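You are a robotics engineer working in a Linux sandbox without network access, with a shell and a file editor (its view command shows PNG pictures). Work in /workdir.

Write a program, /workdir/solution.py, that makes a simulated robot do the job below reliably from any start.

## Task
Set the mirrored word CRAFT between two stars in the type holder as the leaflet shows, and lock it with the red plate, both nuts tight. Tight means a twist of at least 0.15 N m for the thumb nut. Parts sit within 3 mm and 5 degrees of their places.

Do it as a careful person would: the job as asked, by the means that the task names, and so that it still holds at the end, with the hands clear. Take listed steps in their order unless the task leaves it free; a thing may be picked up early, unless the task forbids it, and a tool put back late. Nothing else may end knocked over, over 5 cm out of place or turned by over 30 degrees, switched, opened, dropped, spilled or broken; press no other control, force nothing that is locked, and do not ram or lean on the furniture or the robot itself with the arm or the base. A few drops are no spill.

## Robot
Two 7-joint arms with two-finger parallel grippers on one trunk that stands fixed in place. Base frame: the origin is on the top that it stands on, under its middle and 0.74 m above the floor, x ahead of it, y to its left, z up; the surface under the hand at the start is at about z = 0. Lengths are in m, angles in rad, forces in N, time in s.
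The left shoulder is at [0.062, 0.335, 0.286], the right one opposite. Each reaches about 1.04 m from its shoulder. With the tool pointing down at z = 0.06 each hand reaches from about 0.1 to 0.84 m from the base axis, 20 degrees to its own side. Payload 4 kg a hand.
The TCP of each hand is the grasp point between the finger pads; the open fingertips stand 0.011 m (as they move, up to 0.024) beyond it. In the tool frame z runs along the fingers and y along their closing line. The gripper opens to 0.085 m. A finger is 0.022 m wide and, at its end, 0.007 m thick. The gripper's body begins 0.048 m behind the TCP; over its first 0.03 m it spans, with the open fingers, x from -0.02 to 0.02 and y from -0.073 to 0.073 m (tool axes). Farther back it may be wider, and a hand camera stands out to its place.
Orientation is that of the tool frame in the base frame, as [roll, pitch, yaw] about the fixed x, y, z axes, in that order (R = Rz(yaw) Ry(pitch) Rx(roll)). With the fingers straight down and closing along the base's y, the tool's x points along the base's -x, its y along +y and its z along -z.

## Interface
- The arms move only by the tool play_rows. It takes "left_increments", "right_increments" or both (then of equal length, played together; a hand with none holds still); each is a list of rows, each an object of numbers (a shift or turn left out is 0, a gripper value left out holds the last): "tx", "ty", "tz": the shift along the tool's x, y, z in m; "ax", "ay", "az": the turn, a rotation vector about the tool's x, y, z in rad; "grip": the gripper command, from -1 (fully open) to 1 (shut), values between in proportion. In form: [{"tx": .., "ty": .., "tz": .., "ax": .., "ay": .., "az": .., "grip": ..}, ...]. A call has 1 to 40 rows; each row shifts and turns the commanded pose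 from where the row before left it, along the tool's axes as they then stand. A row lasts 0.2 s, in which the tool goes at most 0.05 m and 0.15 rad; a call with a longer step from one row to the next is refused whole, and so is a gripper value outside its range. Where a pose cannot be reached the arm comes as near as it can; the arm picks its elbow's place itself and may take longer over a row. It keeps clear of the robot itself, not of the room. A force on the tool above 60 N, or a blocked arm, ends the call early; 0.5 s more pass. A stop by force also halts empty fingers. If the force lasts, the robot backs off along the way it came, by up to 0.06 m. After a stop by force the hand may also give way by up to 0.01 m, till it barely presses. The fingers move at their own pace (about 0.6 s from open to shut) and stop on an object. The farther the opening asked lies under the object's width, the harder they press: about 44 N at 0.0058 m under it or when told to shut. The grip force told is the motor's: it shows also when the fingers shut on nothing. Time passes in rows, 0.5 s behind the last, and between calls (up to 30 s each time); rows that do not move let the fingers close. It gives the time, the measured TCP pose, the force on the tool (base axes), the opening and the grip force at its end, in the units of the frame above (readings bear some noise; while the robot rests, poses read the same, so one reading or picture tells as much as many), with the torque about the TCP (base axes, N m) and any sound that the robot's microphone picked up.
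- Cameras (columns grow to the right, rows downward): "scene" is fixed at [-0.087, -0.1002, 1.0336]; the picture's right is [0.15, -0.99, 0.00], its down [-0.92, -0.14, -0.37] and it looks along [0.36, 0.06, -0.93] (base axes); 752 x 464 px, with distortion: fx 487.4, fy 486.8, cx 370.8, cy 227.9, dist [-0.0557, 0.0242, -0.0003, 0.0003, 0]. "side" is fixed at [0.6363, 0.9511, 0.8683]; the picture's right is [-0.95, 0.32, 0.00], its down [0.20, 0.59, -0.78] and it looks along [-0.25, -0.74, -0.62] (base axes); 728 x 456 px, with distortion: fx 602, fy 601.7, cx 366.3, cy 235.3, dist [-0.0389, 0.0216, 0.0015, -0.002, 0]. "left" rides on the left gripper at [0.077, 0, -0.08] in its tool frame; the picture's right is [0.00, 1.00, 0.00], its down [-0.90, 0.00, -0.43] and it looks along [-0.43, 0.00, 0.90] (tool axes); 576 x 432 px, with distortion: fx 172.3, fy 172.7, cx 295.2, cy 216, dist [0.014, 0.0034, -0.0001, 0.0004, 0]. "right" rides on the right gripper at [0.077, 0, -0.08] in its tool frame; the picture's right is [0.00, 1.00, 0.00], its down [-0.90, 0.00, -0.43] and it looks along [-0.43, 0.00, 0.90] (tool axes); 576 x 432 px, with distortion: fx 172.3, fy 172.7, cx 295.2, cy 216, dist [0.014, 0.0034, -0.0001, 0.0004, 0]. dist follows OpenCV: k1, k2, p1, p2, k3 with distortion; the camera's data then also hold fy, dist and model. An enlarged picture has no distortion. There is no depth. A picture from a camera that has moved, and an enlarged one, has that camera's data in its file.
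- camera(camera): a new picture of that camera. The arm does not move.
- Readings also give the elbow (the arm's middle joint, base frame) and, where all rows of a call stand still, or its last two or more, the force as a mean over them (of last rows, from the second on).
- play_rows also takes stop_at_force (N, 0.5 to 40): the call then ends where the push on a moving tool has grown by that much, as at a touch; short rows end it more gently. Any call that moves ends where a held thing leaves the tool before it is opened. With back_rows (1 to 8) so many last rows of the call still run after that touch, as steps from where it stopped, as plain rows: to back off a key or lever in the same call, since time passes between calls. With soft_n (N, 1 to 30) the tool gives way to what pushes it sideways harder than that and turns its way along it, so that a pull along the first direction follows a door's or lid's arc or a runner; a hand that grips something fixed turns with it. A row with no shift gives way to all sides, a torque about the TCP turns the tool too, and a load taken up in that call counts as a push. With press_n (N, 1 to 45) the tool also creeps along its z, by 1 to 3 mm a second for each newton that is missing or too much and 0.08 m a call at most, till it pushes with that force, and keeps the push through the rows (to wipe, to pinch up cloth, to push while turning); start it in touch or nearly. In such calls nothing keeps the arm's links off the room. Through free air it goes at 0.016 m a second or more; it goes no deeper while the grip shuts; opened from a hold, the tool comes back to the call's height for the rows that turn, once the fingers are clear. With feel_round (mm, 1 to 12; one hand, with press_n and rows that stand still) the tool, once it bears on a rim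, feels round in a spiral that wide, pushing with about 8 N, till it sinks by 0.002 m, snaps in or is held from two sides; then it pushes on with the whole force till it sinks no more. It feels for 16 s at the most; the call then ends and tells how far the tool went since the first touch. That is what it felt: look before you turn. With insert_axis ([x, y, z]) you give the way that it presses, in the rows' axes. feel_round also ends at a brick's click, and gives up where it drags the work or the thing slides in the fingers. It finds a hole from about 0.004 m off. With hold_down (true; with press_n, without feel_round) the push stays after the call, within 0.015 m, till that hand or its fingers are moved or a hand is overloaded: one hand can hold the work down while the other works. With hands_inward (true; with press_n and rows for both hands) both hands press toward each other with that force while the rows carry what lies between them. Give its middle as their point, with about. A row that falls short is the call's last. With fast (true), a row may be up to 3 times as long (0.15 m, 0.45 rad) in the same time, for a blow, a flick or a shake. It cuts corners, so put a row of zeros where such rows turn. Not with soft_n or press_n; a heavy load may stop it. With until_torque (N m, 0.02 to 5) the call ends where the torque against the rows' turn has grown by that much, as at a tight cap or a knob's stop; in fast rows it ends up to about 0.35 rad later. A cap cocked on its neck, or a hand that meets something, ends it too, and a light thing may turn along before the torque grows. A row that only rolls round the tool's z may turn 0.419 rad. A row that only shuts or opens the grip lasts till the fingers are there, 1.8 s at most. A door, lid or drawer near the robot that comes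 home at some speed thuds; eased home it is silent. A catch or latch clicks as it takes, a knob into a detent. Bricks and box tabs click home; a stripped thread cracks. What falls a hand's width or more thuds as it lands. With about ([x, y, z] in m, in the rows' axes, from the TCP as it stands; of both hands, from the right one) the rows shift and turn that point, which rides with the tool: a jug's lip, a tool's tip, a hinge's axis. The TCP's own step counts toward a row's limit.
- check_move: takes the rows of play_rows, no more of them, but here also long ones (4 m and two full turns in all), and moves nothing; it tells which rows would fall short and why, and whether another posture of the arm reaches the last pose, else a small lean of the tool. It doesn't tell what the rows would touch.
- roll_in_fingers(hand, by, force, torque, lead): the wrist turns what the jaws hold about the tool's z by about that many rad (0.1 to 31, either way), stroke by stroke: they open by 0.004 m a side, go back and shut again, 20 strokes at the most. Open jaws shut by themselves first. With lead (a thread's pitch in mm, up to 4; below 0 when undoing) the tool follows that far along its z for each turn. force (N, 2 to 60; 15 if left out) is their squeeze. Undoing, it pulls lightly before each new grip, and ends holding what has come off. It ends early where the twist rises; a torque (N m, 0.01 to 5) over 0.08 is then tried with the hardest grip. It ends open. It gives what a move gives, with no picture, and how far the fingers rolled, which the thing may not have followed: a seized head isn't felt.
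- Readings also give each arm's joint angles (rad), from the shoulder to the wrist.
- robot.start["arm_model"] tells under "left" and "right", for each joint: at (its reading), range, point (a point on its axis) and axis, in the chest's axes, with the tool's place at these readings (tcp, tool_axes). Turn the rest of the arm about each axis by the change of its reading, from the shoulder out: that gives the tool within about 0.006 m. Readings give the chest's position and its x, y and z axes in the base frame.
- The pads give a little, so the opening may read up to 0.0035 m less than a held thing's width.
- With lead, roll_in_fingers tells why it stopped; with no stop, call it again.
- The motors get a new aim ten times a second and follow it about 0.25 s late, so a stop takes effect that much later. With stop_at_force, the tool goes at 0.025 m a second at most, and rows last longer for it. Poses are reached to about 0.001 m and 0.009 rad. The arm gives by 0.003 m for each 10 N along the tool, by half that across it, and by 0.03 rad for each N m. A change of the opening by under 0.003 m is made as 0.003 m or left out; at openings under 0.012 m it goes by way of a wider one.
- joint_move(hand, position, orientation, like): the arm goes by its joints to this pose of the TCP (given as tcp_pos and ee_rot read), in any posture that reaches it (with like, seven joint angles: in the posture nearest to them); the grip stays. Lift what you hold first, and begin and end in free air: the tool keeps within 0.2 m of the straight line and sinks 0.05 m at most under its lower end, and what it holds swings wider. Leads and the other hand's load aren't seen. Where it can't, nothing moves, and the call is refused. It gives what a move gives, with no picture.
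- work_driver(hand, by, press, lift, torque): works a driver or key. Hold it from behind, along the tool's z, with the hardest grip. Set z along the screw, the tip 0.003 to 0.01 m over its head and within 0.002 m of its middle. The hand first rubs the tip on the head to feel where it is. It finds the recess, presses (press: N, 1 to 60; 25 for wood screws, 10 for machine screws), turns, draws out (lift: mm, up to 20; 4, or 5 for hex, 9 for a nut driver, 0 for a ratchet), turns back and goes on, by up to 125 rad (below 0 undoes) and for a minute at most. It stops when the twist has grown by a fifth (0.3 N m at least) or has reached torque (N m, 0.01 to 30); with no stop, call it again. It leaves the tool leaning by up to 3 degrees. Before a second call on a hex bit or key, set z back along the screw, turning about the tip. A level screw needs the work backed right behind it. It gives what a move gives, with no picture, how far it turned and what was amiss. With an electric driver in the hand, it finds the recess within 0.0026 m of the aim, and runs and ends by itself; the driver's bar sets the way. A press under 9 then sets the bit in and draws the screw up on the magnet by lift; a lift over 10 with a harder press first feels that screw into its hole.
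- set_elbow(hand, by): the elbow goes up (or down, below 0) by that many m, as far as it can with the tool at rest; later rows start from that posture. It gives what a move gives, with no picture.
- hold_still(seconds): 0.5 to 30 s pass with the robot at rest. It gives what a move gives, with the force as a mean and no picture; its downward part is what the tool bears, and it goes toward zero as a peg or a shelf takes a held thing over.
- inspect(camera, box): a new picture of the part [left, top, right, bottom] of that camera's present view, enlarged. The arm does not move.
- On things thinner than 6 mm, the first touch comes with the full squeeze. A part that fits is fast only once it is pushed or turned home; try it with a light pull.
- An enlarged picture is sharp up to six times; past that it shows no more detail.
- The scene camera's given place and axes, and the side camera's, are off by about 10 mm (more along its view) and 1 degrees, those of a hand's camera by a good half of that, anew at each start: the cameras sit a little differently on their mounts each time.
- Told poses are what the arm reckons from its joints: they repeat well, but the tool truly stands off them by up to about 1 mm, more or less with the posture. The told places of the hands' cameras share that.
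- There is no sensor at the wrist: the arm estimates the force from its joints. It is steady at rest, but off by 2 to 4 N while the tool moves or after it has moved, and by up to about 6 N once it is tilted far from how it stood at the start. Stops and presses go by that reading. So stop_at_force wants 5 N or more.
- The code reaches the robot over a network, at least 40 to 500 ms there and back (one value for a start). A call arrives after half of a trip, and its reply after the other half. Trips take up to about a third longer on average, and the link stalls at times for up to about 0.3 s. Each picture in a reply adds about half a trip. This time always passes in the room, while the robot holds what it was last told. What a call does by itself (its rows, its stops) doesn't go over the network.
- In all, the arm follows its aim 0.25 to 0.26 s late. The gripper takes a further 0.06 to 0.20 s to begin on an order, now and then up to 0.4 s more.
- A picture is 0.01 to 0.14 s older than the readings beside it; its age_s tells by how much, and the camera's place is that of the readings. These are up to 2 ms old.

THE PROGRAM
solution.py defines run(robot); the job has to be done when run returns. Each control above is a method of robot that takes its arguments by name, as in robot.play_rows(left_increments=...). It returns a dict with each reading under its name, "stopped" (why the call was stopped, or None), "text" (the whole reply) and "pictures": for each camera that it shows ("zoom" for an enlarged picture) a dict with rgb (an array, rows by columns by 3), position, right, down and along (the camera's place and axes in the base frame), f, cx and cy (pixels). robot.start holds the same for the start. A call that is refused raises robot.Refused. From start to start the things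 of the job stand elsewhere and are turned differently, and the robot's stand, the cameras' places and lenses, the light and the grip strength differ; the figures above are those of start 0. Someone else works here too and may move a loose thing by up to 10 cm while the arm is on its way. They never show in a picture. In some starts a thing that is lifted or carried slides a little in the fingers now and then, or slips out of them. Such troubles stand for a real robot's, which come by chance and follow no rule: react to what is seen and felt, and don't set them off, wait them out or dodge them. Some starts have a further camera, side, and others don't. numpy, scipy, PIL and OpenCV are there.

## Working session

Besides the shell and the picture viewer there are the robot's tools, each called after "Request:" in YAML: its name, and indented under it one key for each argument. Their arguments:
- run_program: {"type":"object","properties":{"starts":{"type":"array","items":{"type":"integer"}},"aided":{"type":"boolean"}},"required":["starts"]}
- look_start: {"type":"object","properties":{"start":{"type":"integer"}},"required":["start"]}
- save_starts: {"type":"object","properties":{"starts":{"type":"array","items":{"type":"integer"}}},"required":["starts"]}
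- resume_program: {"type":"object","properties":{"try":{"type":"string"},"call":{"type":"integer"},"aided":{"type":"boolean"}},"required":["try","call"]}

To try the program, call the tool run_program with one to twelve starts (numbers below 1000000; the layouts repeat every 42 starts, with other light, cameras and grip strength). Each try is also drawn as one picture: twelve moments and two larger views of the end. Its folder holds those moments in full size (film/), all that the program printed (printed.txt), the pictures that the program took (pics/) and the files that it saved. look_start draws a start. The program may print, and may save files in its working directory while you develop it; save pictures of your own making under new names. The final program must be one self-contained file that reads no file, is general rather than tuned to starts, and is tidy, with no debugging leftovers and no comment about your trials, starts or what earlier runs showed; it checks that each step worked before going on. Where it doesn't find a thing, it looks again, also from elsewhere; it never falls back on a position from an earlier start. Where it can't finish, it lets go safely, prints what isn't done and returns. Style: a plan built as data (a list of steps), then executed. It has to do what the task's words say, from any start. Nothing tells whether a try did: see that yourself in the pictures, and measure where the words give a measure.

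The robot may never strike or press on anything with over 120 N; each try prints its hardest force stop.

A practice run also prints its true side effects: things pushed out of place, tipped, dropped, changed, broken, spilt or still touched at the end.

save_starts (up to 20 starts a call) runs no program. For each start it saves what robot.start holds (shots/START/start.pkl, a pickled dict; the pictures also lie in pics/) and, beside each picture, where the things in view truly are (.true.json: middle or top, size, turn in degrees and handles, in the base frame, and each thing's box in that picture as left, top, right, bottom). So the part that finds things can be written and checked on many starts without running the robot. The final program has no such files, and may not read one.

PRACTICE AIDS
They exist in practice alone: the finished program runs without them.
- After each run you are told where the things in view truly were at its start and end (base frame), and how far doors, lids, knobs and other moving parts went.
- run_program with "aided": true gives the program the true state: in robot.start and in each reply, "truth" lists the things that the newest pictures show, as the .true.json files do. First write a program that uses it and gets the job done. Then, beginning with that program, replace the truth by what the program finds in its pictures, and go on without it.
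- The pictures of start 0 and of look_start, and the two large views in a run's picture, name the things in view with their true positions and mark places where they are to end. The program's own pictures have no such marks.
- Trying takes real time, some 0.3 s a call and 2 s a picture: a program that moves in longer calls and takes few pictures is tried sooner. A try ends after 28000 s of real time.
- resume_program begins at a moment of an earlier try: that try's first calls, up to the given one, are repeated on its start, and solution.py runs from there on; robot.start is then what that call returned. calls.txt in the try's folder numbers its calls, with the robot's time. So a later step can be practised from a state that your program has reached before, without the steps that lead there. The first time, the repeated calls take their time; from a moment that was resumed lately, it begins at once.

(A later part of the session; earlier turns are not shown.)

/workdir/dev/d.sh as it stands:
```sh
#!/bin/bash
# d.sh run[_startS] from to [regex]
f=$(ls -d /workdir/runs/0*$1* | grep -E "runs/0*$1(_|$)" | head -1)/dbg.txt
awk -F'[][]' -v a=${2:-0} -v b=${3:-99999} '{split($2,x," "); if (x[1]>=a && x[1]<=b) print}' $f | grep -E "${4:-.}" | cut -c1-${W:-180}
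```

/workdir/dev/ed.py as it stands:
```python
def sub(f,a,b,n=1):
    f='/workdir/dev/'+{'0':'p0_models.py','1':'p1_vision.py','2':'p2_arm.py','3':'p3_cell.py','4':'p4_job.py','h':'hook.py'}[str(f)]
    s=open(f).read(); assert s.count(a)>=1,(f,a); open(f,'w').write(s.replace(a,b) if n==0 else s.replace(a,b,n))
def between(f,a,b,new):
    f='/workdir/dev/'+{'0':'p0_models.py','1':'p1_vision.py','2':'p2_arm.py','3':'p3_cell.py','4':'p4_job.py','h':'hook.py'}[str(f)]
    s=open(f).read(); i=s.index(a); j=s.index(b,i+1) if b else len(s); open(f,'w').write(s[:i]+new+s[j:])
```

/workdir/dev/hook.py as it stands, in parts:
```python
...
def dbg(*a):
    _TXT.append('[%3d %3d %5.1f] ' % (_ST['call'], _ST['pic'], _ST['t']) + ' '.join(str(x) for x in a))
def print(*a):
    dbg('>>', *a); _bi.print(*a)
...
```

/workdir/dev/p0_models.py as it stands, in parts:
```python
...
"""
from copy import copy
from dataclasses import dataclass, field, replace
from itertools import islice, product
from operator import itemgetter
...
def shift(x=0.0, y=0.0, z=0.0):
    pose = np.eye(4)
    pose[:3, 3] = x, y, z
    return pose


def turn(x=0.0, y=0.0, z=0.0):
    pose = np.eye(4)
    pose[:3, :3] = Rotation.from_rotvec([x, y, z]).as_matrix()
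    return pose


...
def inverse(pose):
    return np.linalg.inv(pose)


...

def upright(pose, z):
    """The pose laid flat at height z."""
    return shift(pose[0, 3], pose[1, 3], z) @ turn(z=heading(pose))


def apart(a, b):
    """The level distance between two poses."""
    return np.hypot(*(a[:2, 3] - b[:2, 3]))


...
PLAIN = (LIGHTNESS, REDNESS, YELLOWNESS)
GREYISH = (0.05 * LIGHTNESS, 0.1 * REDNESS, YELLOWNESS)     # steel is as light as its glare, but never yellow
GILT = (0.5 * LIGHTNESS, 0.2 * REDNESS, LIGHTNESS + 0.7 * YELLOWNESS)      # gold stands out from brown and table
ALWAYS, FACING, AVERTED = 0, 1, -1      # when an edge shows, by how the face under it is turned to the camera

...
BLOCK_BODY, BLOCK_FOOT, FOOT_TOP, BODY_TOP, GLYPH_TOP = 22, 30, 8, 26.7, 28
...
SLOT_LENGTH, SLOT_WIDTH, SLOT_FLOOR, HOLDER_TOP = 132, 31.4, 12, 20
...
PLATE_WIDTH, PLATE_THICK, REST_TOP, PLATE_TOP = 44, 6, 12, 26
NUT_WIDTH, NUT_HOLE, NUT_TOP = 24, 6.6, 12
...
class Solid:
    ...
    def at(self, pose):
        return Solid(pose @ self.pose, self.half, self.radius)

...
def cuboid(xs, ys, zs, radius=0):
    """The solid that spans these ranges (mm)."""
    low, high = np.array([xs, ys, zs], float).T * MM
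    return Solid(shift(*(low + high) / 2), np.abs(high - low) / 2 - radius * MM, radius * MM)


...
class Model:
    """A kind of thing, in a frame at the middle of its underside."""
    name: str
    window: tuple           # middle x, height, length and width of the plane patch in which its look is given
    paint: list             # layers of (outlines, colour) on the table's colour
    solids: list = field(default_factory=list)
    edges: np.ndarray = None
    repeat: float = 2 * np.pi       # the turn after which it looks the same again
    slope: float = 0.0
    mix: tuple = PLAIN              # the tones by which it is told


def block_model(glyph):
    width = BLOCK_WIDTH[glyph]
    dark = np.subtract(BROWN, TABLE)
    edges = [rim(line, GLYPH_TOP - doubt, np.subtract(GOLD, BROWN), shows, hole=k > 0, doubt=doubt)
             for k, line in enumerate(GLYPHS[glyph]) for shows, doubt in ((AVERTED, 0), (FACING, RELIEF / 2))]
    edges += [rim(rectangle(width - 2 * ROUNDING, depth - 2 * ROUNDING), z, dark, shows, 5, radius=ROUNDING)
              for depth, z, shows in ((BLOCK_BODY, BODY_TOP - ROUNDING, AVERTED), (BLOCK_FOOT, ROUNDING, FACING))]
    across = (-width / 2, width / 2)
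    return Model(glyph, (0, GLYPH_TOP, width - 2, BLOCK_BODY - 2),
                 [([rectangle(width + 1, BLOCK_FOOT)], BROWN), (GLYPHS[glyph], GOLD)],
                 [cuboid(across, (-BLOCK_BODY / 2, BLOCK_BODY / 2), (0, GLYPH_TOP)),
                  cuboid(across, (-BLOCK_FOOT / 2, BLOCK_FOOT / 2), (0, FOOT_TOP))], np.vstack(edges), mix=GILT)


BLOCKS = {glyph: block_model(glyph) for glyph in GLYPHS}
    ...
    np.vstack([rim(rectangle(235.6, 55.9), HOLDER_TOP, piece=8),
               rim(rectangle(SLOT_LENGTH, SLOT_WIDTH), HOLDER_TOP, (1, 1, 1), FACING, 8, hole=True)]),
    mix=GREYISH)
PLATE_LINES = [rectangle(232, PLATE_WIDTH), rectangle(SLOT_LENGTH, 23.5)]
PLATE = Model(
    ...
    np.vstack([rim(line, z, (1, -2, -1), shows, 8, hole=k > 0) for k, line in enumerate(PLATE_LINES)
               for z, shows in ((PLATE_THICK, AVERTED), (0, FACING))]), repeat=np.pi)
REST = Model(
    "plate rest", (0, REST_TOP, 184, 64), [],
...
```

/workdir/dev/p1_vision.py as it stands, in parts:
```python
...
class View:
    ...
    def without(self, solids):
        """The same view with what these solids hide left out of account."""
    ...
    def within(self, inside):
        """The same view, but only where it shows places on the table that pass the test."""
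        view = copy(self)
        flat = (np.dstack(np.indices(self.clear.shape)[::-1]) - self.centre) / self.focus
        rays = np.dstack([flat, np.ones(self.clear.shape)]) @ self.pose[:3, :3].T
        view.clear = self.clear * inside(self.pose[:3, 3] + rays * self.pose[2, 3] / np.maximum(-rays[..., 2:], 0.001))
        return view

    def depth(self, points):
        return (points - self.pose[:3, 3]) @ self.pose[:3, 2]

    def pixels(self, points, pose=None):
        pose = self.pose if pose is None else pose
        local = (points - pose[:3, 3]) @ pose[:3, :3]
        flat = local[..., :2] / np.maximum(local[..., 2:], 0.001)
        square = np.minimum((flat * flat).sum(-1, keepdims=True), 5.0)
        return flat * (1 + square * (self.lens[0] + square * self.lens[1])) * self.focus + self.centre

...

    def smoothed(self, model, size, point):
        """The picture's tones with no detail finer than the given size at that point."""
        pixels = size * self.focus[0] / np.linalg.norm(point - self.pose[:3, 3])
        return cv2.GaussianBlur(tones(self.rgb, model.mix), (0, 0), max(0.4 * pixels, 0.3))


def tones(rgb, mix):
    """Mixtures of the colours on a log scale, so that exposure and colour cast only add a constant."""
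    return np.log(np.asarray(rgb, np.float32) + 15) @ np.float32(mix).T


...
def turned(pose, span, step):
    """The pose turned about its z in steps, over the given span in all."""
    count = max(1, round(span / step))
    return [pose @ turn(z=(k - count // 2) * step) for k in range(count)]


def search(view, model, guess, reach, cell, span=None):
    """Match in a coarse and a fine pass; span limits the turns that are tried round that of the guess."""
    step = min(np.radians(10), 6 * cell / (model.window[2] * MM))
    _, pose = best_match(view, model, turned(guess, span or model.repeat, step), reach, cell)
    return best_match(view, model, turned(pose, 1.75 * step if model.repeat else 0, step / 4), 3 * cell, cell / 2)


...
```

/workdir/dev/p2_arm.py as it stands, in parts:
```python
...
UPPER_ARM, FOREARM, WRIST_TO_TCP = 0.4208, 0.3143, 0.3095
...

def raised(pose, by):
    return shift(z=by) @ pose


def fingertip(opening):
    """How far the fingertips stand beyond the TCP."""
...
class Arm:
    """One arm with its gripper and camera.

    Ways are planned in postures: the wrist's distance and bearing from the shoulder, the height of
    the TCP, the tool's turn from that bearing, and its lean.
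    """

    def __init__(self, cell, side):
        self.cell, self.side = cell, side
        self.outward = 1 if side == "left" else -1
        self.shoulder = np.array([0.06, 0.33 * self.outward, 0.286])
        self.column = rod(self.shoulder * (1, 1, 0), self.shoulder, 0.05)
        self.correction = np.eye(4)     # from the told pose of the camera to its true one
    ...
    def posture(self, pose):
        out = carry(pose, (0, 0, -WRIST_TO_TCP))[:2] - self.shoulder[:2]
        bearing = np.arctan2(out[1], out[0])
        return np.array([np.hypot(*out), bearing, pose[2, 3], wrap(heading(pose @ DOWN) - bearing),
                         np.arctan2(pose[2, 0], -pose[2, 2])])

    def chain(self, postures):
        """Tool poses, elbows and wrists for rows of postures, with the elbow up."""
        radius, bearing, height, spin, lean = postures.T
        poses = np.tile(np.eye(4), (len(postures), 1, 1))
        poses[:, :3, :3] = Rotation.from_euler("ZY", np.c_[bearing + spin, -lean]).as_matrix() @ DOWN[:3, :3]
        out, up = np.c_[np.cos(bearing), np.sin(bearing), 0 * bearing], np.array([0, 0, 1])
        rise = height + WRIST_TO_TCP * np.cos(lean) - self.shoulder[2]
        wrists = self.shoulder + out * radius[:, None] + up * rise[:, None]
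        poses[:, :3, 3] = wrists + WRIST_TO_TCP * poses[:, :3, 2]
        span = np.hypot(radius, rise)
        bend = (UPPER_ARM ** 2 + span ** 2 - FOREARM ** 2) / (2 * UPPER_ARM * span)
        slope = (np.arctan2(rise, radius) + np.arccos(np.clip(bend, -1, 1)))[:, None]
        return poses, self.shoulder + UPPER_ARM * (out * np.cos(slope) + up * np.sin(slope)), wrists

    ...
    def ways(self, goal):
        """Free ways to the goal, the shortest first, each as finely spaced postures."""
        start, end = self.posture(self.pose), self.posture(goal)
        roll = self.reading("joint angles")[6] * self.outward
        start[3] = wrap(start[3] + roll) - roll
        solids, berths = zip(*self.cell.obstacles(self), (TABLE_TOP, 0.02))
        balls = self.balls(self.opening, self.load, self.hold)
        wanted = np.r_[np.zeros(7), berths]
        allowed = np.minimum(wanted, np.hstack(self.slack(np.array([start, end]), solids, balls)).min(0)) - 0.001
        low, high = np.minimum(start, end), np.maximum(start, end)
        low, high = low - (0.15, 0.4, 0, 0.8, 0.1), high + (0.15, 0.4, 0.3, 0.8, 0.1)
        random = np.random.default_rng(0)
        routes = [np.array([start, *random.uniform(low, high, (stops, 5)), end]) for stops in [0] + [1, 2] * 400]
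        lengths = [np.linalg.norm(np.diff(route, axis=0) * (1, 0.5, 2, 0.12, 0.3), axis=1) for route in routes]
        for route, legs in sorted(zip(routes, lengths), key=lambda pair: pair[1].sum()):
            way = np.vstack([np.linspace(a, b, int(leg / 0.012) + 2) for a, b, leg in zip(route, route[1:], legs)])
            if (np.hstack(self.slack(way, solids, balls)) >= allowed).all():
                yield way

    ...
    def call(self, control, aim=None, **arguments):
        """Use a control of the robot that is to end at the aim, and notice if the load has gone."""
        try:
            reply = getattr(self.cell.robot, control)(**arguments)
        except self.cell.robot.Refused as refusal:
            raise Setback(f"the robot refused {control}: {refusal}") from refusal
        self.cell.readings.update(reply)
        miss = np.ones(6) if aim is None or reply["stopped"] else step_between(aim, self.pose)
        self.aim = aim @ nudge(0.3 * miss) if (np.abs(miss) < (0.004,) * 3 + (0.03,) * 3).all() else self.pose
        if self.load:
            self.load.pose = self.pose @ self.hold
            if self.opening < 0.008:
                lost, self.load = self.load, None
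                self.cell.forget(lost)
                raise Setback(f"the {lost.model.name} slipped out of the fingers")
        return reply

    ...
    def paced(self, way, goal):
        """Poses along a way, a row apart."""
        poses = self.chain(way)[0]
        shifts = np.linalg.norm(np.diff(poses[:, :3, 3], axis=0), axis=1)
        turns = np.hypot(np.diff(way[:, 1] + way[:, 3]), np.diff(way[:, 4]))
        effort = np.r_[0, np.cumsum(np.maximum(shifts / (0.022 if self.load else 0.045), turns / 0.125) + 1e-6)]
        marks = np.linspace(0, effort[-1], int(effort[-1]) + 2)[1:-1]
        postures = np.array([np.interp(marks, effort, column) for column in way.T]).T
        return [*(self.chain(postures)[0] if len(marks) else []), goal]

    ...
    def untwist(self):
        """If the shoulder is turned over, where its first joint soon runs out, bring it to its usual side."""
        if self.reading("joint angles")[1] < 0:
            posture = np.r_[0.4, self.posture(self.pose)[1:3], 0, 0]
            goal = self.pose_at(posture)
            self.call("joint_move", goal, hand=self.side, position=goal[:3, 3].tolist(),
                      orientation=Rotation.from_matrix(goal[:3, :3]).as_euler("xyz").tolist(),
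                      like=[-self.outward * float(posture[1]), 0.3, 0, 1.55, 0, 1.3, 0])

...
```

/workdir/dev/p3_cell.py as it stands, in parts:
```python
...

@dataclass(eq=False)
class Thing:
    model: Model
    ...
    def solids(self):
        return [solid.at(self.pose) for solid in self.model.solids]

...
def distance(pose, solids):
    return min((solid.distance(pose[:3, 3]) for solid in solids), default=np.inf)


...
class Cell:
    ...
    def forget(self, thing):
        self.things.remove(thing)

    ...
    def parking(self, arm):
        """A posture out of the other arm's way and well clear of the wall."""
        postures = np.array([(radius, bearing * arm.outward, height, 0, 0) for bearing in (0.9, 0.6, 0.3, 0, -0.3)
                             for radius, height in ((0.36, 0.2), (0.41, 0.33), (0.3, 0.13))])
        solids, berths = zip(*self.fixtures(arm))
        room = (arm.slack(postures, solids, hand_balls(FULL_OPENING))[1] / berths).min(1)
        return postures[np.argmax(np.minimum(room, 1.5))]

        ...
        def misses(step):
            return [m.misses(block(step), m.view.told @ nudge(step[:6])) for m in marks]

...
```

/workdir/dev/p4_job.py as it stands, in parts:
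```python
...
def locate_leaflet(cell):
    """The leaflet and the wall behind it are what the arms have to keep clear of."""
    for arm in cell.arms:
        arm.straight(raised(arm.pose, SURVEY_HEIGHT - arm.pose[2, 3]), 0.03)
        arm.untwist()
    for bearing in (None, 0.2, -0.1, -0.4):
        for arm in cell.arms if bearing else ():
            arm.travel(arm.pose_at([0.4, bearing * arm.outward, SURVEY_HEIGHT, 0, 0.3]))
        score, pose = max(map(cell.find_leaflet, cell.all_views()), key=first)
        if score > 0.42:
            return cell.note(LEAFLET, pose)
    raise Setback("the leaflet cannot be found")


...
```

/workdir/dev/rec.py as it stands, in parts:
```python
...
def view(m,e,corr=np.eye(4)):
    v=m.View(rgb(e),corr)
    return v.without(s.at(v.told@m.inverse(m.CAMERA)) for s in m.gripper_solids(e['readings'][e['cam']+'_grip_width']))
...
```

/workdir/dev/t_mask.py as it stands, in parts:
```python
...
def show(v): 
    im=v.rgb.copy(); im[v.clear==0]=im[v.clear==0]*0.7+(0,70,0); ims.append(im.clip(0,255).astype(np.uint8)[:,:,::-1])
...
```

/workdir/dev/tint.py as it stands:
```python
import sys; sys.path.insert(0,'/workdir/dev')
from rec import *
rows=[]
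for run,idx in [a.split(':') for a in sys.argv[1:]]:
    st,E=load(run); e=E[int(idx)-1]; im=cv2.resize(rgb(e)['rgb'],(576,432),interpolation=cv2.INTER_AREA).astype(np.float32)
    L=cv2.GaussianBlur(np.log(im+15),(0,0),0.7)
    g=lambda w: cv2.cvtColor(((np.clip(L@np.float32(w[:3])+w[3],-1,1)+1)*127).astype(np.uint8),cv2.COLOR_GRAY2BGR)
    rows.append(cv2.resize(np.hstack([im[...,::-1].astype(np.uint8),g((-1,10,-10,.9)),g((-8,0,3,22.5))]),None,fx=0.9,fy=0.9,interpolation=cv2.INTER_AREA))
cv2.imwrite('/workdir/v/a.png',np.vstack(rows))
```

```bash
cd /workdir/dev; python3 tint.py 29_start98:95 29_start98:108 29_start103:110 29_start103:28; for d in ../runs/029_start* ../runs/024_start*; do grep -h " fit sup" $d/dbg.txt | awk '{print $6}' | sort -n | head -4 | tr '\n' ' '; echo $d; done; ./d.sh 29_start103 430 470 "fit|measure"
```

```text
0.00 sup sup sup ../runs/029_start101
0.00 sup sup sup ../runs/029_start102
0.00 0.00 sup sup ../runs/029_start103
sup sup sup sup ../runs/029_start105
sup sup sup sup ../runs/029_start106
0.00 sup sup sup ../runs/029_start107
sup sup sup sup ../runs/029_start108
0.00 0.00 sup sup ../runs/029_start9
0.00 sup sup sup ../runs/029_start96
0.00 0.00 0.00 0.00 ../runs/029_start97
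0.00 0.00 sup sup ../runs/029_start98
0.00 sup sup sup ../runs/029_start99
0.00 sup sup sup ../runs/024_start10
0.00 0.00 0.00 sup ../runs/024_start11
0.00 sup sup sup ../runs/024_start3
0.00 0.00 0.00 sup ../runs/024_start4
0.00 0.00 0.00 0.00 ../runs/024_start6
0.00 0.00 sup sup ../runs/024_start7
0.00 0.00 0.00 sup ../runs/024_start8
sup sup sup sup ../runs/024_start9
[446 119 585.2] fit sup 0.91 n [(131, 131), (243, 243), (129, 129)] (512.3 -46.5 0.2|177.8) d[-0.67 0.13 0.23|2.8 1.7 1.0] 
[446 119 585.2] fit sup 1.00 n [(0, 0), (43, 43), (34, 34)] (493.7 -45.7 12.0|177.6) d[0.14 -0.15 0.00|0.0 0.0 -0.8] 
[446 119 585.2] fit sup 1.00 n [(16, 16), (28, 28), (0, 0)] (514.7 -46.3 12.0|177.8) d[0.08 -0.13 0.00|0.0 0.0 -0.0] 
[446 119 585.2] fit sup 1.00 n [(0, 0), (28, 28), (28, 28)] (473.7 -44.5 12.0|178.0) d[0.17 -0.13 0.00|0.0 0.0 7.1] 
[446 119 585.2] fit sup 1.00 n [(0, 0), (20, 20), (20, 20)] (455.2 -44.3 12.0|178.1) d[0.18 -0.12 0.00|0.0 0.0 -1.5] 
[446 119 585.2] fit sup 0.55 n [(28, 30), (0, 0), (0, 0)] (613.9 -49.8 26.2|177.8) d[-0.07 -0.20 0.00|0.0 0.0 -0.0] 
[446 119 585.2] fit sup 1.00 n [(22, 22), (22, 22), (0, 0)] (551.8 -47.7 12.0|177.8) d[0.01 -0.18 0.00|0.0 0.0 1.0] 
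[446 119 585.2] fit sup 1.00 n [(20, 20), (20, 20), (0, 0)] (568.8 -48.0 12.0|177.9) d[-0.00 -0.24 0.00|0.0 0.0 2.7] 
[446 119 585.2] fit sup 1.00 n [(24, 24), (24, 24), (0, 0)] (534.3 -46.7 12.0|177.8) d[0.04 -0.15 0.00|0.0 0.0 1.5] 
[446 119 585.2] measure_holder True (512.3 -46.5 0.0|177.8) seats plate(0.0 0.0 20.0|-0.0) R(18.6 -0.1 12.0|-0.2) A(-2.4 -0.3 12.0|-0.0) C(38.6 -0.5 12.0|0.2) *(57.2 -0.1 12.0|0.3)
[447 120 585.2] fit sup 0.81 n [(21, 22)] (491.4 -7.9 112.6|-62.1) d[-0.59 -0.02 -0.02|-0.0 -1.1 -0.0] 
[447 120 585.2] measure_load hold [-0.70 -0.02 -27.52|-0.4 -5.1 -5.0] w 24.8 
[461 123 601.6] fit sup 0.90 n [(107, 107), (242, 242), (144, 144)] (512.2 -45.9 -0.1|177.9) d[0.15 -0.62 -0.06|-5.7 -0.6 0.5] 
[461 123 601.6] fit sup 1.00 n [(0, 0), (43, 43), (43, 43)] (493.6 -45.3 12.0|177.8) d[-0.03 0.22 0.00|0.0 0.0 2.5] 
[461 123 601.6] fit sup 1.00 n [(2, 2), (28, 28), (6, 6)] (514.6 -45.8 12.0|177.8) d[-0.02 0.21 0.00|0.0 0.0 -1.4] 
[461 123 601.6] fit sup 1.00 n [(0, 0), (28, 28), (28, 28)] (473.6 -44.1 12.0|177.7) d[-0.01 0.23 0.00|0.0 0.0 -5.1] 
[461 123 601.6] fit sup 1.00 n [(0, 0), (20, 20), (20, 20)] (455.0 -43.9 12.0|178.1) d[0.03 0.24 0.00|0.0 0.0 -0.5] 
[461 123 601.6] fit sup 0.64 n [(0, 0), (0, 0), (28, 30)] (409.3 -41.8 32.0|177.9) d[0.97 -0.26 0.00|0.0 0.0 0.0] 
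[461 123 601.6] fit sup 0.84 n [(30, 30), (0, 0), (0, 0)] (613.6 -49.3 26.2|177.9) d[0.12 0.11 0.00|0.0 0.0 0.0] 
[461 123 601.6] fit sup 1.00 n [(22, 22), (22, 22), (0, 0)] (551.6 -47.3 12.0|177.9) d[0.02 0.21 0.00|0.0 0.0 0.3] 
[461 123 601.6] fit sup 1.00 n [(20, 20), (20, 20), (0, 0)] (568.6 -47.6 12.0|177.8) d[0.04 0.24 0.00|0.0 0.0 -2.0] 
[461 123 601.6] fit sup 1.00 n [(21, 21), (24, 24), (0, 0)] (534.2 -46.3 12.0|177.8) d[-0.05 0.21 0.00|0.0 0.0 -0.4] 
[461 123 601.6] measure_holder True (512.2 -45.9 0.0|177.9) seats plate(0.0 0.0 20.0|-0.0) R(18.6 0.1 12.0|-0.1) A(-2.4 -0.1 12.0|-0.1) C(38.6 -0.3 12.0|-0.1) *(57.2 0.2 12.0|0.2) 
```

View /workdir/v/a.png

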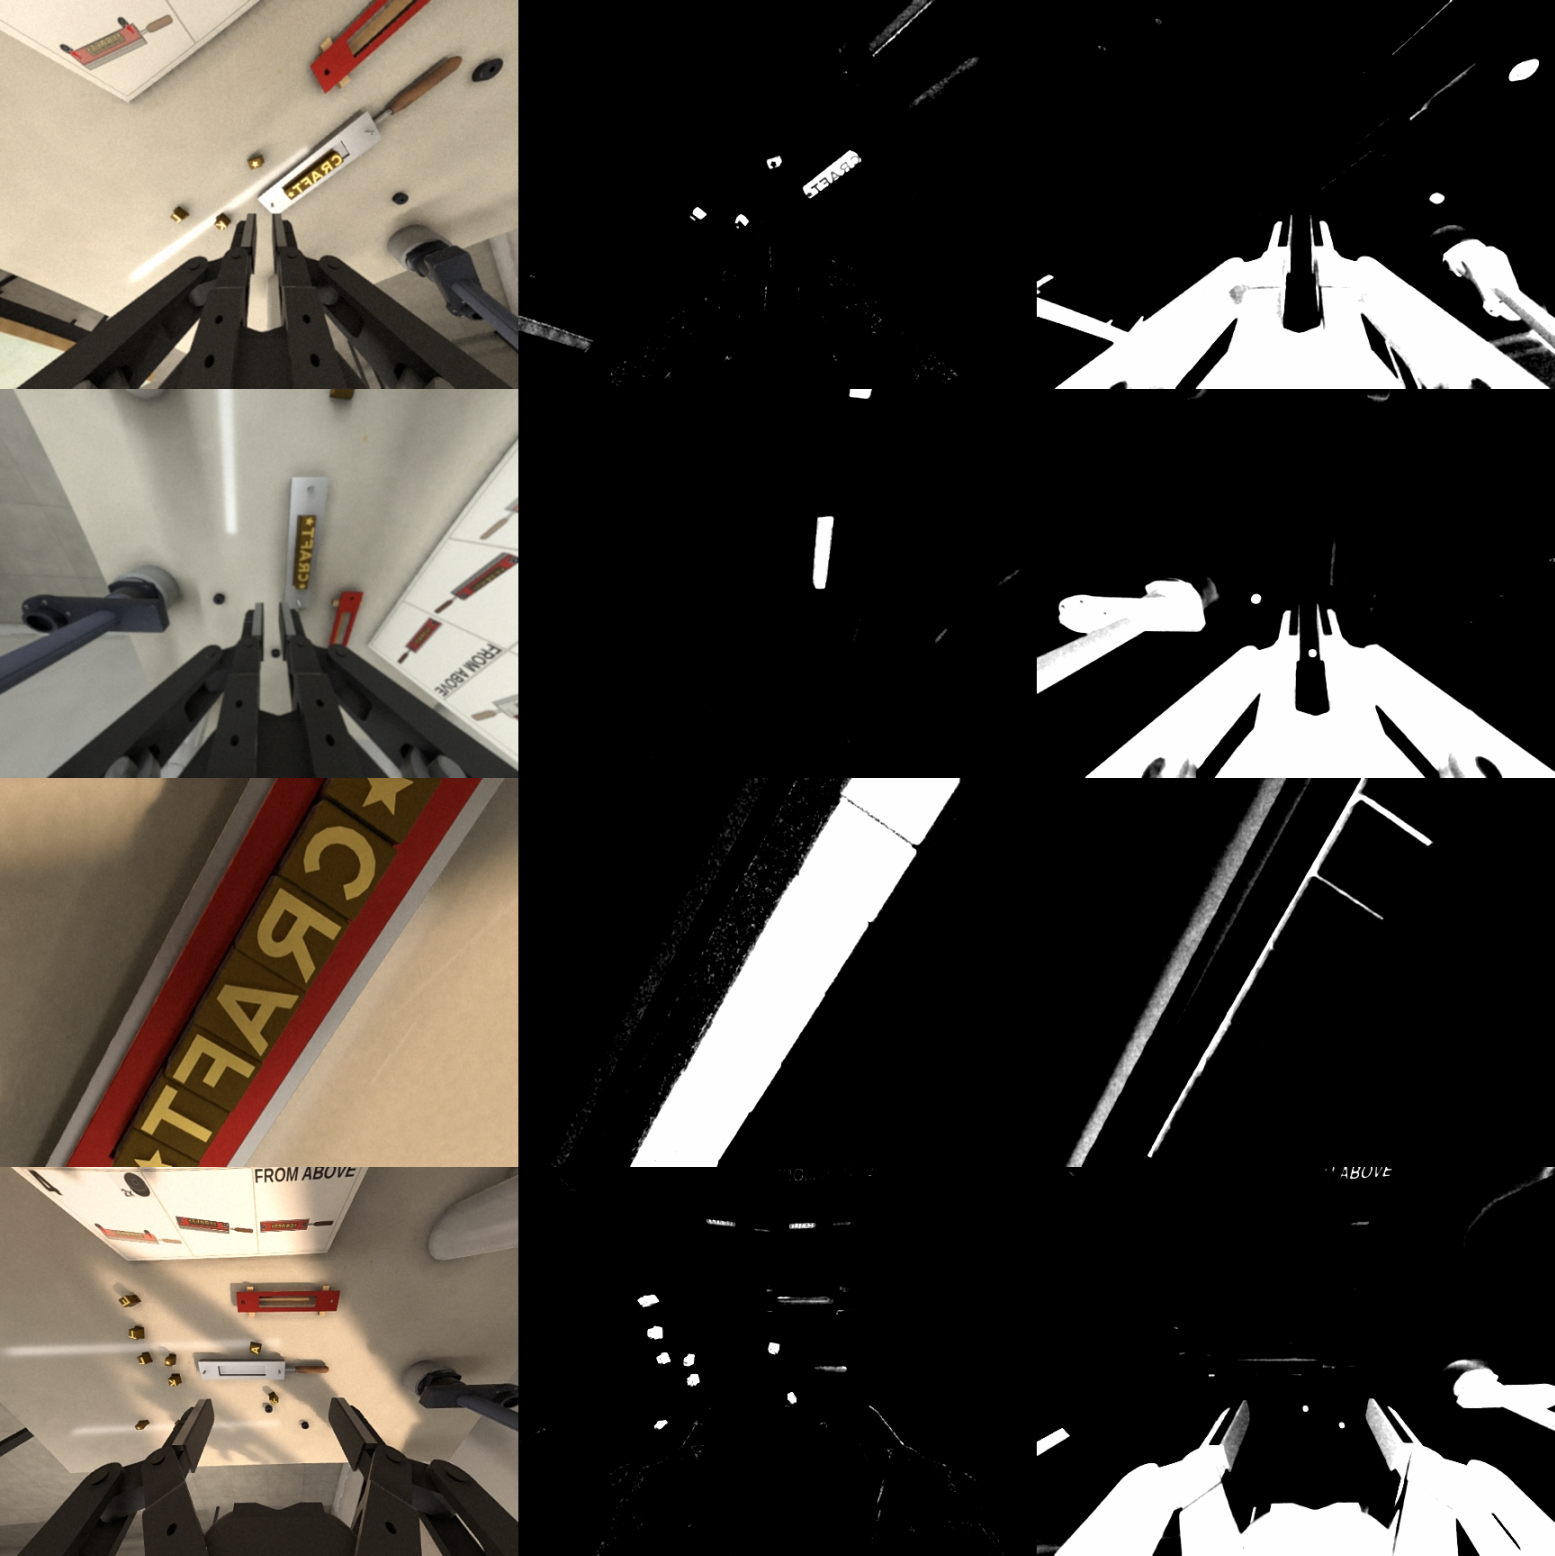

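```bash
cd /workdir/dev; cat > e5.py <<'E'
from ed import *
# ---- p0
sub(0,"from itertools import islice, product","from itertools import chain, islice, product")
sub(0,"from copy import copy\n","from collections import Counter\nfrom copy import copy\n")
sub(0,'''def apart(a, b):''','''def tilt(pose):
    return np.arccos(np.clip(pose[2, 2], -1, 1))


def apart(a, b):''')
sub(0,'''ALWAYS, FACING, AVERTED =''','''BRASSY = (-1, 10, -10, 0.5)             # weights of log R, G and B and an offset: above 0 for that colour
REDDISH = (6, -6, 0, -3.7)
DARK = (-8, 0, 3, 22.5)
ALWAYS, FACING, AVERTED =''')
sub(0,'''    mix: tuple = PLAIN              # the tones by which it is told
''','''    mix: tuple = PLAIN              # the tones by which it is told
    tint: tuple = None              # the colour that it has from every side
    parts: list = None              # the boxes that make up its shape, where the solids are too rough for that
    flanks: list = ()               # where it can be gripped however it lies: (axis, width, height of the place)

    def shape(self):
        return self.parts or self.solids

    def middle(self):
        return self.solids[0].pose

    def radius(self):
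        return np.linalg.norm(self.solids[0].half)
''')
sub(0,'''(0, FOOT_TOP))], np.vstack(edges), mix=GILT)''','''(0, FOOT_TOP))],
                 np.vstack(edges), mix=GILT, tint=BRASSY,
                 flanks=[(0, width, 14), (1, BLOCK_BODY, 21), (1, BLOCK_FOOT, 4), (2, GLYPH_TOP, 14)])''')
sub(0,'''    mix=GREYISH)
''','''    mix=GREYISH,
    parts=[cuboid((-118, 118), (-28, 28), (0, SLOT_FLOOR)), cuboid((118, 241), (-10, 10), (0, 20)),
           *frame_parts((236, 56), (SLOT_LENGTH, SLOT_WIDTH), HOLDER_TOP)])
''')
sub(0,'''@dataclass(eq=False)
class Model:''','''def frame_parts(outer, inner, height):
    """The four bars (mm) round a window."""
    (length, width), (x, y) = np.divide(outer, 2), np.divide(inner, 2)
    return [bar for side in (-1, 1) for bar in (cuboid((-length, length), (side * y, side * width), (0, height)),
                                                cuboid((side * x, side * length), (-width, width), (0, height)))]


@dataclass(eq=False)
class Model:''')
sub(0,'''(0, FACING))]), repeat=np.pi)''','''(0, FACING))]),
    repeat=np.pi, tint=REDDISH, parts=frame_parts((232, PLATE_WIDTH), (SLOT_LENGTH, 23.5), PLATE_THICK))''')
sub(0,'''hole=True)]),
    repeat=0)''','''hole=True)]),
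    repeat=0, tint=DARK, flanks=[(0, NUT_WIDTH, 6), (1, NUT_WIDTH, 6), (2, NUT_TOP, 6)],
    parts=[cuboid((-11.6, 11.6), (-4.8, 4.8), (0, NUT_TOP)).at(turn(z=k * np.pi / 4)) for k in range(4)])''')

# ---- p1
sub(1,'''        flat = (np.dstack(np.indices(self.clear.shape)[::-1]) - self.centre) / self.focus
        rays = np.dstack([flat, np.ones(self.clear.shape)]) @ self.pose[:3, :3].T
        view.clear = self.clear * inside(self.pose[:3, 3] + rays * self.pose[2, 3] / np.maximum(-rays[..., 2:], 0.001))
        return view
''','''        view.clear = self.clear * inside(self.ground(np.dstack(np.indices(self.clear.shape)[::-1]), 0))
        return view

    def rays(self, pixels):
        flat = (pixels - self.centre) / self.focus
        rays = np.concatenate([flat, np.ones_like(flat[..., :1])], -1) @ self.pose[:3, :3].T
        return rays / np.linalg.norm(rays, axis=-1, keepdims=True)

    def ground(self, pixels, height):
        """The points at that height which the pixels show."""
        rays = self.rays(pixels)
        return self.pose[:3, 3] + rays * (self.pose[2, 3] - height) / np.maximum(-rays[..., 2:], 0.001)
''')
sub(1,'''    def smoothed(self, model, size, point):''','''    def tinted(self, model, explained=()):
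        """How surely each pixel has the model's colour, from -1 to 1, but at most 0 on the explained solids."""
        votes = np.clip(cv2.GaussianBlur(tones(self.rgb, model.tint[:3]), (0, 0), 0.7) + model.tint[3], -1, 1)
        votes[(self.rgb.max(2) > 245) & (model.tint is BRASSY)] = 0      # glare bleaches the gold
        return np.minimum(votes * self.clear, self.without(explained).clear)

    def smoothed(self, model, size, point):''')
open('p1_vision.py','a').write('''

def patches(view, model, explained):
    """The places of the patches that have the model's colour and about its size."""
    _, _, stats, centres = cv2.connectedComponentsWithStats(np.uint8(view.tinted(model, explained) > 0.7))
    points = view.ground(centres[1:], 0.015)
    areas = stats[1:, cv2.CC_STAT_AREA] * (view.depth(points) / view.focus[0] / model.radius()) ** 2
    return [shift(*point[:2]) for point in points[(areas > 0.12) & (areas < 8)]]


def crossings(poses, solid, eyes, rays):
    """How far along each ray it enters and leaves the solid, for each pose; the other way round where it misses."""
    poses = np.float32(poses @ solid.pose)
    axes = poses[:, :3, :3].transpose(0, 2, 1)
    slopes = 1 / (axes @ rays + 1e-12)
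    middles, spans = axes @ (poses[:, :3, 3:] - eyes) * slopes, np.float32(solid.half)[:, None] * np.abs(slopes)
    return (middles - spans).max(1), (middles + spans).min(1)


def sightlines(view, model, place, explained):
    """Eyes, rays and votes, a column each, for pixels on and round what has the model's colour near the place."""
    votes = view.tinted(model, explained)
    scale = view.focus[0] / view.depth(place[:3, 3])
    offsets = np.dstack(np.indices(votes.shape)[::-1]) - view.pixels(raised(place, 0.015)[:3, 3])
    core = np.uint8((votes > 0.7) & (np.linalg.norm(offsets, axis=2) < (1.5 * model.radius() + 0.02) * scale))
    core = cv2.morphologyEx(core, cv2.MORPH_OPEN, np.ones((int(0.002 * scale) + 1,) * 2, np.uint8))
    chosen = np.argwhere((cv2.distanceTransform(1 - core, cv2.DIST_L2, 3) < 0.008 * scale) & (votes != 0))
    chosen = np.random.default_rng(0).permutation(chosen)[:500]
    return np.float32(np.c_[np.tile(view.pose[:3, 3], (len(chosen), 1)), view.rays(chosen[:, ::-1]), votes[tuple(chosen.T)]]).T


def fit_silhouette(views, model, place, explained, solids):
    """The pose, however tilted, in which the model best covers its colour in the views, and how well (at most 1).

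    The solids are what is known to be round it: they hide it, and it cannot reach into them.
    """
    eyes, rays, (votes,) = np.vsplit(np.hstack([sightlines(view, model, place, explained) for view in views]), (3, 6))
    if (votes > 0.7).sum() < 100:
        return place, 0.0
    ends = np.full(len(votes), 9, np.float32)
    for solid in solids:
        (enter,), (leave,) = crossings(np.eye(4)[None], solid, eyes, rays)
        ends = np.where(enter < leave, np.minimum(ends, enter), ends)
    shape = [solid.at(inverse(model.middle())) for solid in model.shape()]
    corners = np.vstack([solid.corners() for solid in shape])

    def merit(poses, blur):
        chords = np.max([np.minimum(leave, ends) - enter
                         for enter, leave in (crossings(poses, solid, eyes, rays) for solid in shape)], axis=0)
        points = corners @ poses[:, :3, :3].transpose(0, 2, 1) + poses[:, None, :3, 3]
        sunk = np.max([-solid.distance(points) - 0.001 for solid in solids], axis=0).clip(0).mean(1)
        return np.clip(0.5 + chords / np.float32(blur), 0, 1) @ votes / votes.clip(0).sum() - 100 * sunk

    across = np.eye(3) - np.einsum("in,jn->nij", rays, rays)[votes > 0.7]
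    middle = np.linalg.solve(across.sum(0) + 5 * np.eye(3), np.einsum("nij,jn->i", across, eyes[:, votes > 0.7])
                             + 5 * raised(place, 0.015)[:3, 3])
    sides = [turn(x=k * np.pi / 2) for k in range(4)] + [turn(y=np.pi / 2), turn(y=-np.pi / 2)]
    poses = np.array([pose @ side for pose in turned(shift(*middle), 2 * np.pi, np.pi / 12) for side in sides])
    random = np.random.default_rng(0)
    for count, rounds, size in ((144, 12, 0.004), (48, 30, 0.002), (16, 60, 0.001), (4, 80, 0.0004)):
        poses = poses[:count]
        merits = merit(poses, 2 * size + 0.002)
        for _ in range(rounds):
            steps = random.normal(size=(count, 6)) * random.uniform(0, 1.5 * size, (count, 1))
            changes = np.tile(np.eye(4), (count, 1, 1))
            changes[:, :3, 3] = steps[:, :3]
            changes[:, :3, :3] = Rotation.from_rotvec(steps[:, 3:] * 1.5 / np.hypot(model.solids[0].half[[1, 0, 0]], model.solids[0].half[[2, 2, 1]])).as_matrix()
            tried = merit(poses @ changes, 2 * size + 0.002)
            poses, merits = np.where((tried > merits)[:, None, None], poses @ changes, poses), np.maximum(tried, merits)
        poses = poses[np.argsort(-merits)]
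    pose = poses[0]
    if model.repeat < 2 * np.pi and pose[2, 2] < 0:     # a nut or the plate is the same either way up
        pose = pose @ turn(x=np.pi)
    if not model.repeat:
        pose = pose @ turn(z=np.arctan2(pose[2, 1], pose[2, 0]))
    return pose @ inverse(model.middle()), merits.max()
''')

# ---- p2: side tilt
sub(2,'''    the TCP, the tool's turn from that bearing, and its lean.''','''    the TCP, the tool's turn from that bearing, its lean, and the slope of its closing line.''')
sub(2,'''                         np.arctan2(pose[2, 0], -pose[2, 2])])''','''                         np.arctan2(pose[2, 0], -pose[2, 2]), -np.arcsin(pose[2, 1])])''')
sub(2,"radius, bearing, height, spin, lean = postures.T","radius, bearing, height, spin, lean, slope = postures.T")
sub(2,'''Rotation.from_euler("ZY", np.c_[bearing + spin, -lean])''','''Rotation.from_euler("ZXY", np.c_[bearing + spin, slope, -lean])''')
sub(2,"rise = height + WRIST_TO_TCP * np.cos(lean) - self.shoulder[2]","rise = height - WRIST_TO_TCP * poses[:, 2, 2] - self.shoulder[2]")
sub(2,'''        slope = (np.arctan2(rise, radius) + np.arccos(np.clip(bend, -1, 1)))[:, None]
        return poses, self.shoulder + UPPER_ARM * (out * np.cos(slope) + up * np.sin(slope)), wrists''','''        pitch = (np.arctan2(rise, radius) + np.arccos(np.clip(bend, -1, 1)))[:, None]
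        return poses, self.shoulder + UPPER_ARM * (out * np.cos(pitch) + up * np.sin(pitch)), wrists''')
sub(2,"low - (0.15, 0.4, 0, 0.8, 0.1), high + (0.15, 0.4, 0.3, 0.8, 0.1)","low - (0.15, 0.4, 0, 0.8, 0.1, 0), high + (0.15, 0.4, 0.3, 0.8, 0.1, 0)")
sub(2,"(stops, 5)","(stops, 6)")
sub(2,"(1, 0.5, 2, 0.12, 0.3)","(1, 0.5, 2, 0.12, 0.3, 0.3)")
sub(2,"turns = np.hypot(np.diff(way[:, 1] + way[:, 3]), np.diff(way[:, 4]))","turns = np.linalg.norm(np.diff(np.c_[way[:, 1] + way[:, 3], way[:, 4:]], axis=0), axis=1)")
sub(2,"self.posture(self.pose)[1:3], 0, 0]","self.posture(self.pose)[1:3], 0, 0, 0]")
sub(2,"                self.cell.forget(lost)","                self.cell.lose(lost)")
sub(2,'''def raised(pose, by):
    return shift(z=by) @ pose


''','')
sub(0,'''def upright(pose, z):''','''def raised(pose, by):
    return shift(z=by) @ pose


def upright(pose, z):''')
sub(3,"height, 0, 0) for bearing","height, 0, 0, 0) for bearing")
sub(4,"SURVEY_HEIGHT, 0, 0.3]","SURVEY_HEIGHT, 0, 0.3, 0]")
E
python3 e5.py; grep -n "" p3_cell.py | sed -n 1,5p; for d in ../runs/029_start* ../runs/024_start*; do python3 - $d <<'E'
import sys,re
b=[];n=[]
for l in open(sys.argv[1]+'/dbg.txt'):
    m=re.search(r'fit sup ([\d.]+) n \[(.*)\] \(\S+ \S+ ([\d.]+)\|',l)
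    if m and m[2].count('(')==3:
        s=sum(int(x) for x in re.findall(r', (\d+)\)',m[2])); z=float(m[3])
        if z==12.0: b.append((float(m[1]),s))
        elif z>25 and z<33 and s<70: n.append((float(m[1]),s,z))
print(sys.argv[1][8:],sorted(b)[:5],sorted(n))
E
done
```

```text
1:
2:
3:# ---------------------------------------------------------------- knowing where things are
4:
5:SURVEY_HEIGHT = 0.32
029_start101 [(0.0, 0), (0.86, 14), (1.0, 15), (1.0, 15), (1.0, 20)] [(0.54, 30, 32.0), (0.55, 7, 26.2), (0.69, 17, 26.2), (0.8, 30, 32.0)]
029_start102 [(0.0, 0), (1.0, 13), (1.0, 13), (1.0, 13), (1.0, 14)] [(0.72, 30, 26.2), (0.81, 30, 32.0), (0.81, 30, 32.0), (1.0, 13, 26.2)]
029_start103 [(0.0, 0), (0.0, 0), (0.32, 20), (0.38, 20), (1.0, 15)] [(0.55, 30, 26.2), (0.64, 30, 32.0), (0.8, 30, 32.0), (0.84, 30, 26.2)]
029_start105 [(1.0, 20), (1.0, 20), (1.0, 20), (1.0, 32)] []
029_start106 [(1.0, 20), (1.0, 20), (1.0, 20), (1.0, 20), (1.0, 20)] []
029_start107 [(0.0, 0), (0.75, 16), (0.77, 41), (0.83, 20), (0.95, 48)] [(0.76, 30, 26.2), (0.84, 30, 32.0), (0.85, 30, 26.2), (0.86, 30, 32.0)]
029_start108 [(1.0, 14), (1.0, 20), (1.0, 20), (1.0, 20), (1.0, 20)] []
029_start9 [(0.0, 0), (0.83, 10), (1.0, 20), (1.0, 20), (1.0, 20)] [(0.0, 0, 26.2), (0.7, 30, 32.0), (0.82, 30, 32.0), (0.93, 30, 26.2)]
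029_start96 [(0.0, 0), (0.85, 12), (1.0, 15), (1.0, 15), (1.0, 17)] [(0.76, 30, 32.0), (0.8, 30, 26.2), (0.81, 30, 26.2), (0.88, 30, 32.0)]
029_start97 [(0.0, 0), (0.2, 8), (0.83, 25), (0.92, 21), (0.92, 28)] [(0.0, 0, 26.2), (0.01, 2, 26.2), (0.57, 30, 32.0), (0.64, 30, 32.0), (0.93, 30, 26.2)]
029_start98 [(0.0, 0), (0.0, 0), (0.82, 40), (0.83, 20), (0.91, 40)] [(0.64, 30, 32.0), (0.7, 30, 26.2), (0.71, 30, 32.0), (0.75, 30, 26.2)]
029_start99 [(0.0, 0), (0.22, 4), (1.0, 15), (1.0, 15), (1.0, 17)] [(0.76, 30, 32.0), (0.8, 30, 26.2), (0.84, 30, 26.2), (0.84, 30, 32.0)]
024_start10 [(0.0, 0), (0.95, 22), (1.0, 11), (1.0, 15), (1.0, 20)] [(0.78, 30, 32.0), (0.8, 30, 32.0), (0.83, 30, 26.2), (0.95, 30, 26.2)]
024_start11 [(0.0, 0), (0.0, 0), (0.2, 9), (1.0, 17), (1.0, 20)] [(0.0, 0, 26.2), (0.68, 30, 32.0), (0.72, 30, 26.2), (0.76, 30, 32.0)]
024_start3 [(0.0, 0), (0.67, 12), (1.0, 15), (1.0, 15), (1.0, 15)] [(0.71, 30, 26.2), (0.72, 30, 26.2), (0.77, 30, 26.2), (0.79, 30, 26.2), (0.83, 30, 32.0)]
024_start4 [(0.0, 0), (0.88, 18), (1.0, 13), (1.0, 13), (1.0, 14)] [(0.0, 0, 26.2), (0.6, 30, 32.0), (0.77, 30, 32.0), (0.79, 30, 26.2)]
024_start6 [(0.0, 0), (0.0, 0), (0.4, 10), (1.0, 14), (1.0, 15)] [(0.0, 0, 26.2), (0.0, 0, 26.2), (0.49, 30, 32.0), (0.66, 30, 26.2), (0.82, 30, 32.0)]
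024_start7 [(0.0, 0), (0.92, 20), (1.0, 16), (1.0, 17), (1.0, 20)] [(0.67, 30, 26.2), (0.68, 16, 26.2), (0.75, 30, 32.0), (0.84, 30, 32.0)]
024_start8 [(0.0, 0), (0.87, 13), (1.0, 13), (1.0, 13), (1.0, 13)] [(0.0, 0, 26.2), (0.0, 0, 26.2), (0.46, 30, 32.0), (0.86, 30, 32.0)]
024_start9 [] []
```

```bash
cd /workdir/dev; grep -n -B3 -A3 -E "fit sup 0.3[28] n" ../runs/029_start103/dbg.txt | cut -c1-170; grep STEP ../runs/029_start103/dbg.txt
```

```text
186-[150  55 185.2] fit sup 0.64 n [(25, 25), (38, 38), (21, 21)] (511.9 -45.8 -0.3|177.8) d[-0.21 -0.31 -0.28|0.5 -0.5 0.8] 
187-[150  55 185.2] fit sup 0.64 n [(25, 25), (38, 38), (21, 21)] (512.0 -45.8 -0.3|177.9) d[-0.25 -0.31 -0.32|0.7 -0.1 0.8] 
188-[150  55 185.2] fit sup 0.91 n [(27, 27), (38, 38), (20, 20)] (518.0 -46.0 0.3|177.9) d[-0.27 -0.33 0.28|0.3 -0.7 1.1] 
189:[150  55 185.2] fit sup 0.38 n [(16, 19), (0, 1), (0, 0)] (558.8 -47.6 12.0|179.5) d[-0.98 -0.02 0.00|0.0 0.0 22.8] 
190:[150  55 185.2] fit sup 0.32 n [(11, 20), (0, 0), (0, 0)] (575.5 -47.5 12.0|178.2) d[-0.55 -0.17 0.00|0.0 0.0 4.5] 
191-[150  55 185.2] measure_holder True (518.0 -46.0 0.0|177.9) seats T(-39.8 0.0 12.0|0.4) *(-57.0 -0.5 12.0|0.1) 
192-[151  56 185.2] search F 0.88 (473.1 -44.4 101.6|-179.6) 
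193-[151  56 185.2] fit sup 0.78 n [(21, 25)] (472.6 -44.3 101.6|177.8) d[0.02 -0.07 -0.01|0.1 -0.2 -1.2] 
[  0   0   0.0] STEP 0 at call 0
[  6   4   1.7] STEP 1 at call 6
[ 66  34  80.5] STEP 2 at call 66
[ 92  42 116.4] STEP 3 at call 92
[137  51 170.1] STEP 4 at call 137
[173  63 202.2] STEP 5 at call 173
[200  71 229.4] STEP 6 at call 200
[229  79 264.4] STEP 7 at call 229
[256  87 290.6] STEP 8 at call 256
[298  96 344.5] STEP 9 at call 298
[329 107 375.6] STEP 10 at call 329
[354 112 403.0] STEP 11 at call 354
[431 115 562.1] STEP 12 at call 431
[455 120 594.4] STEP 13 at call 455
[532 123 755.5] STEP 14 at call 532
```

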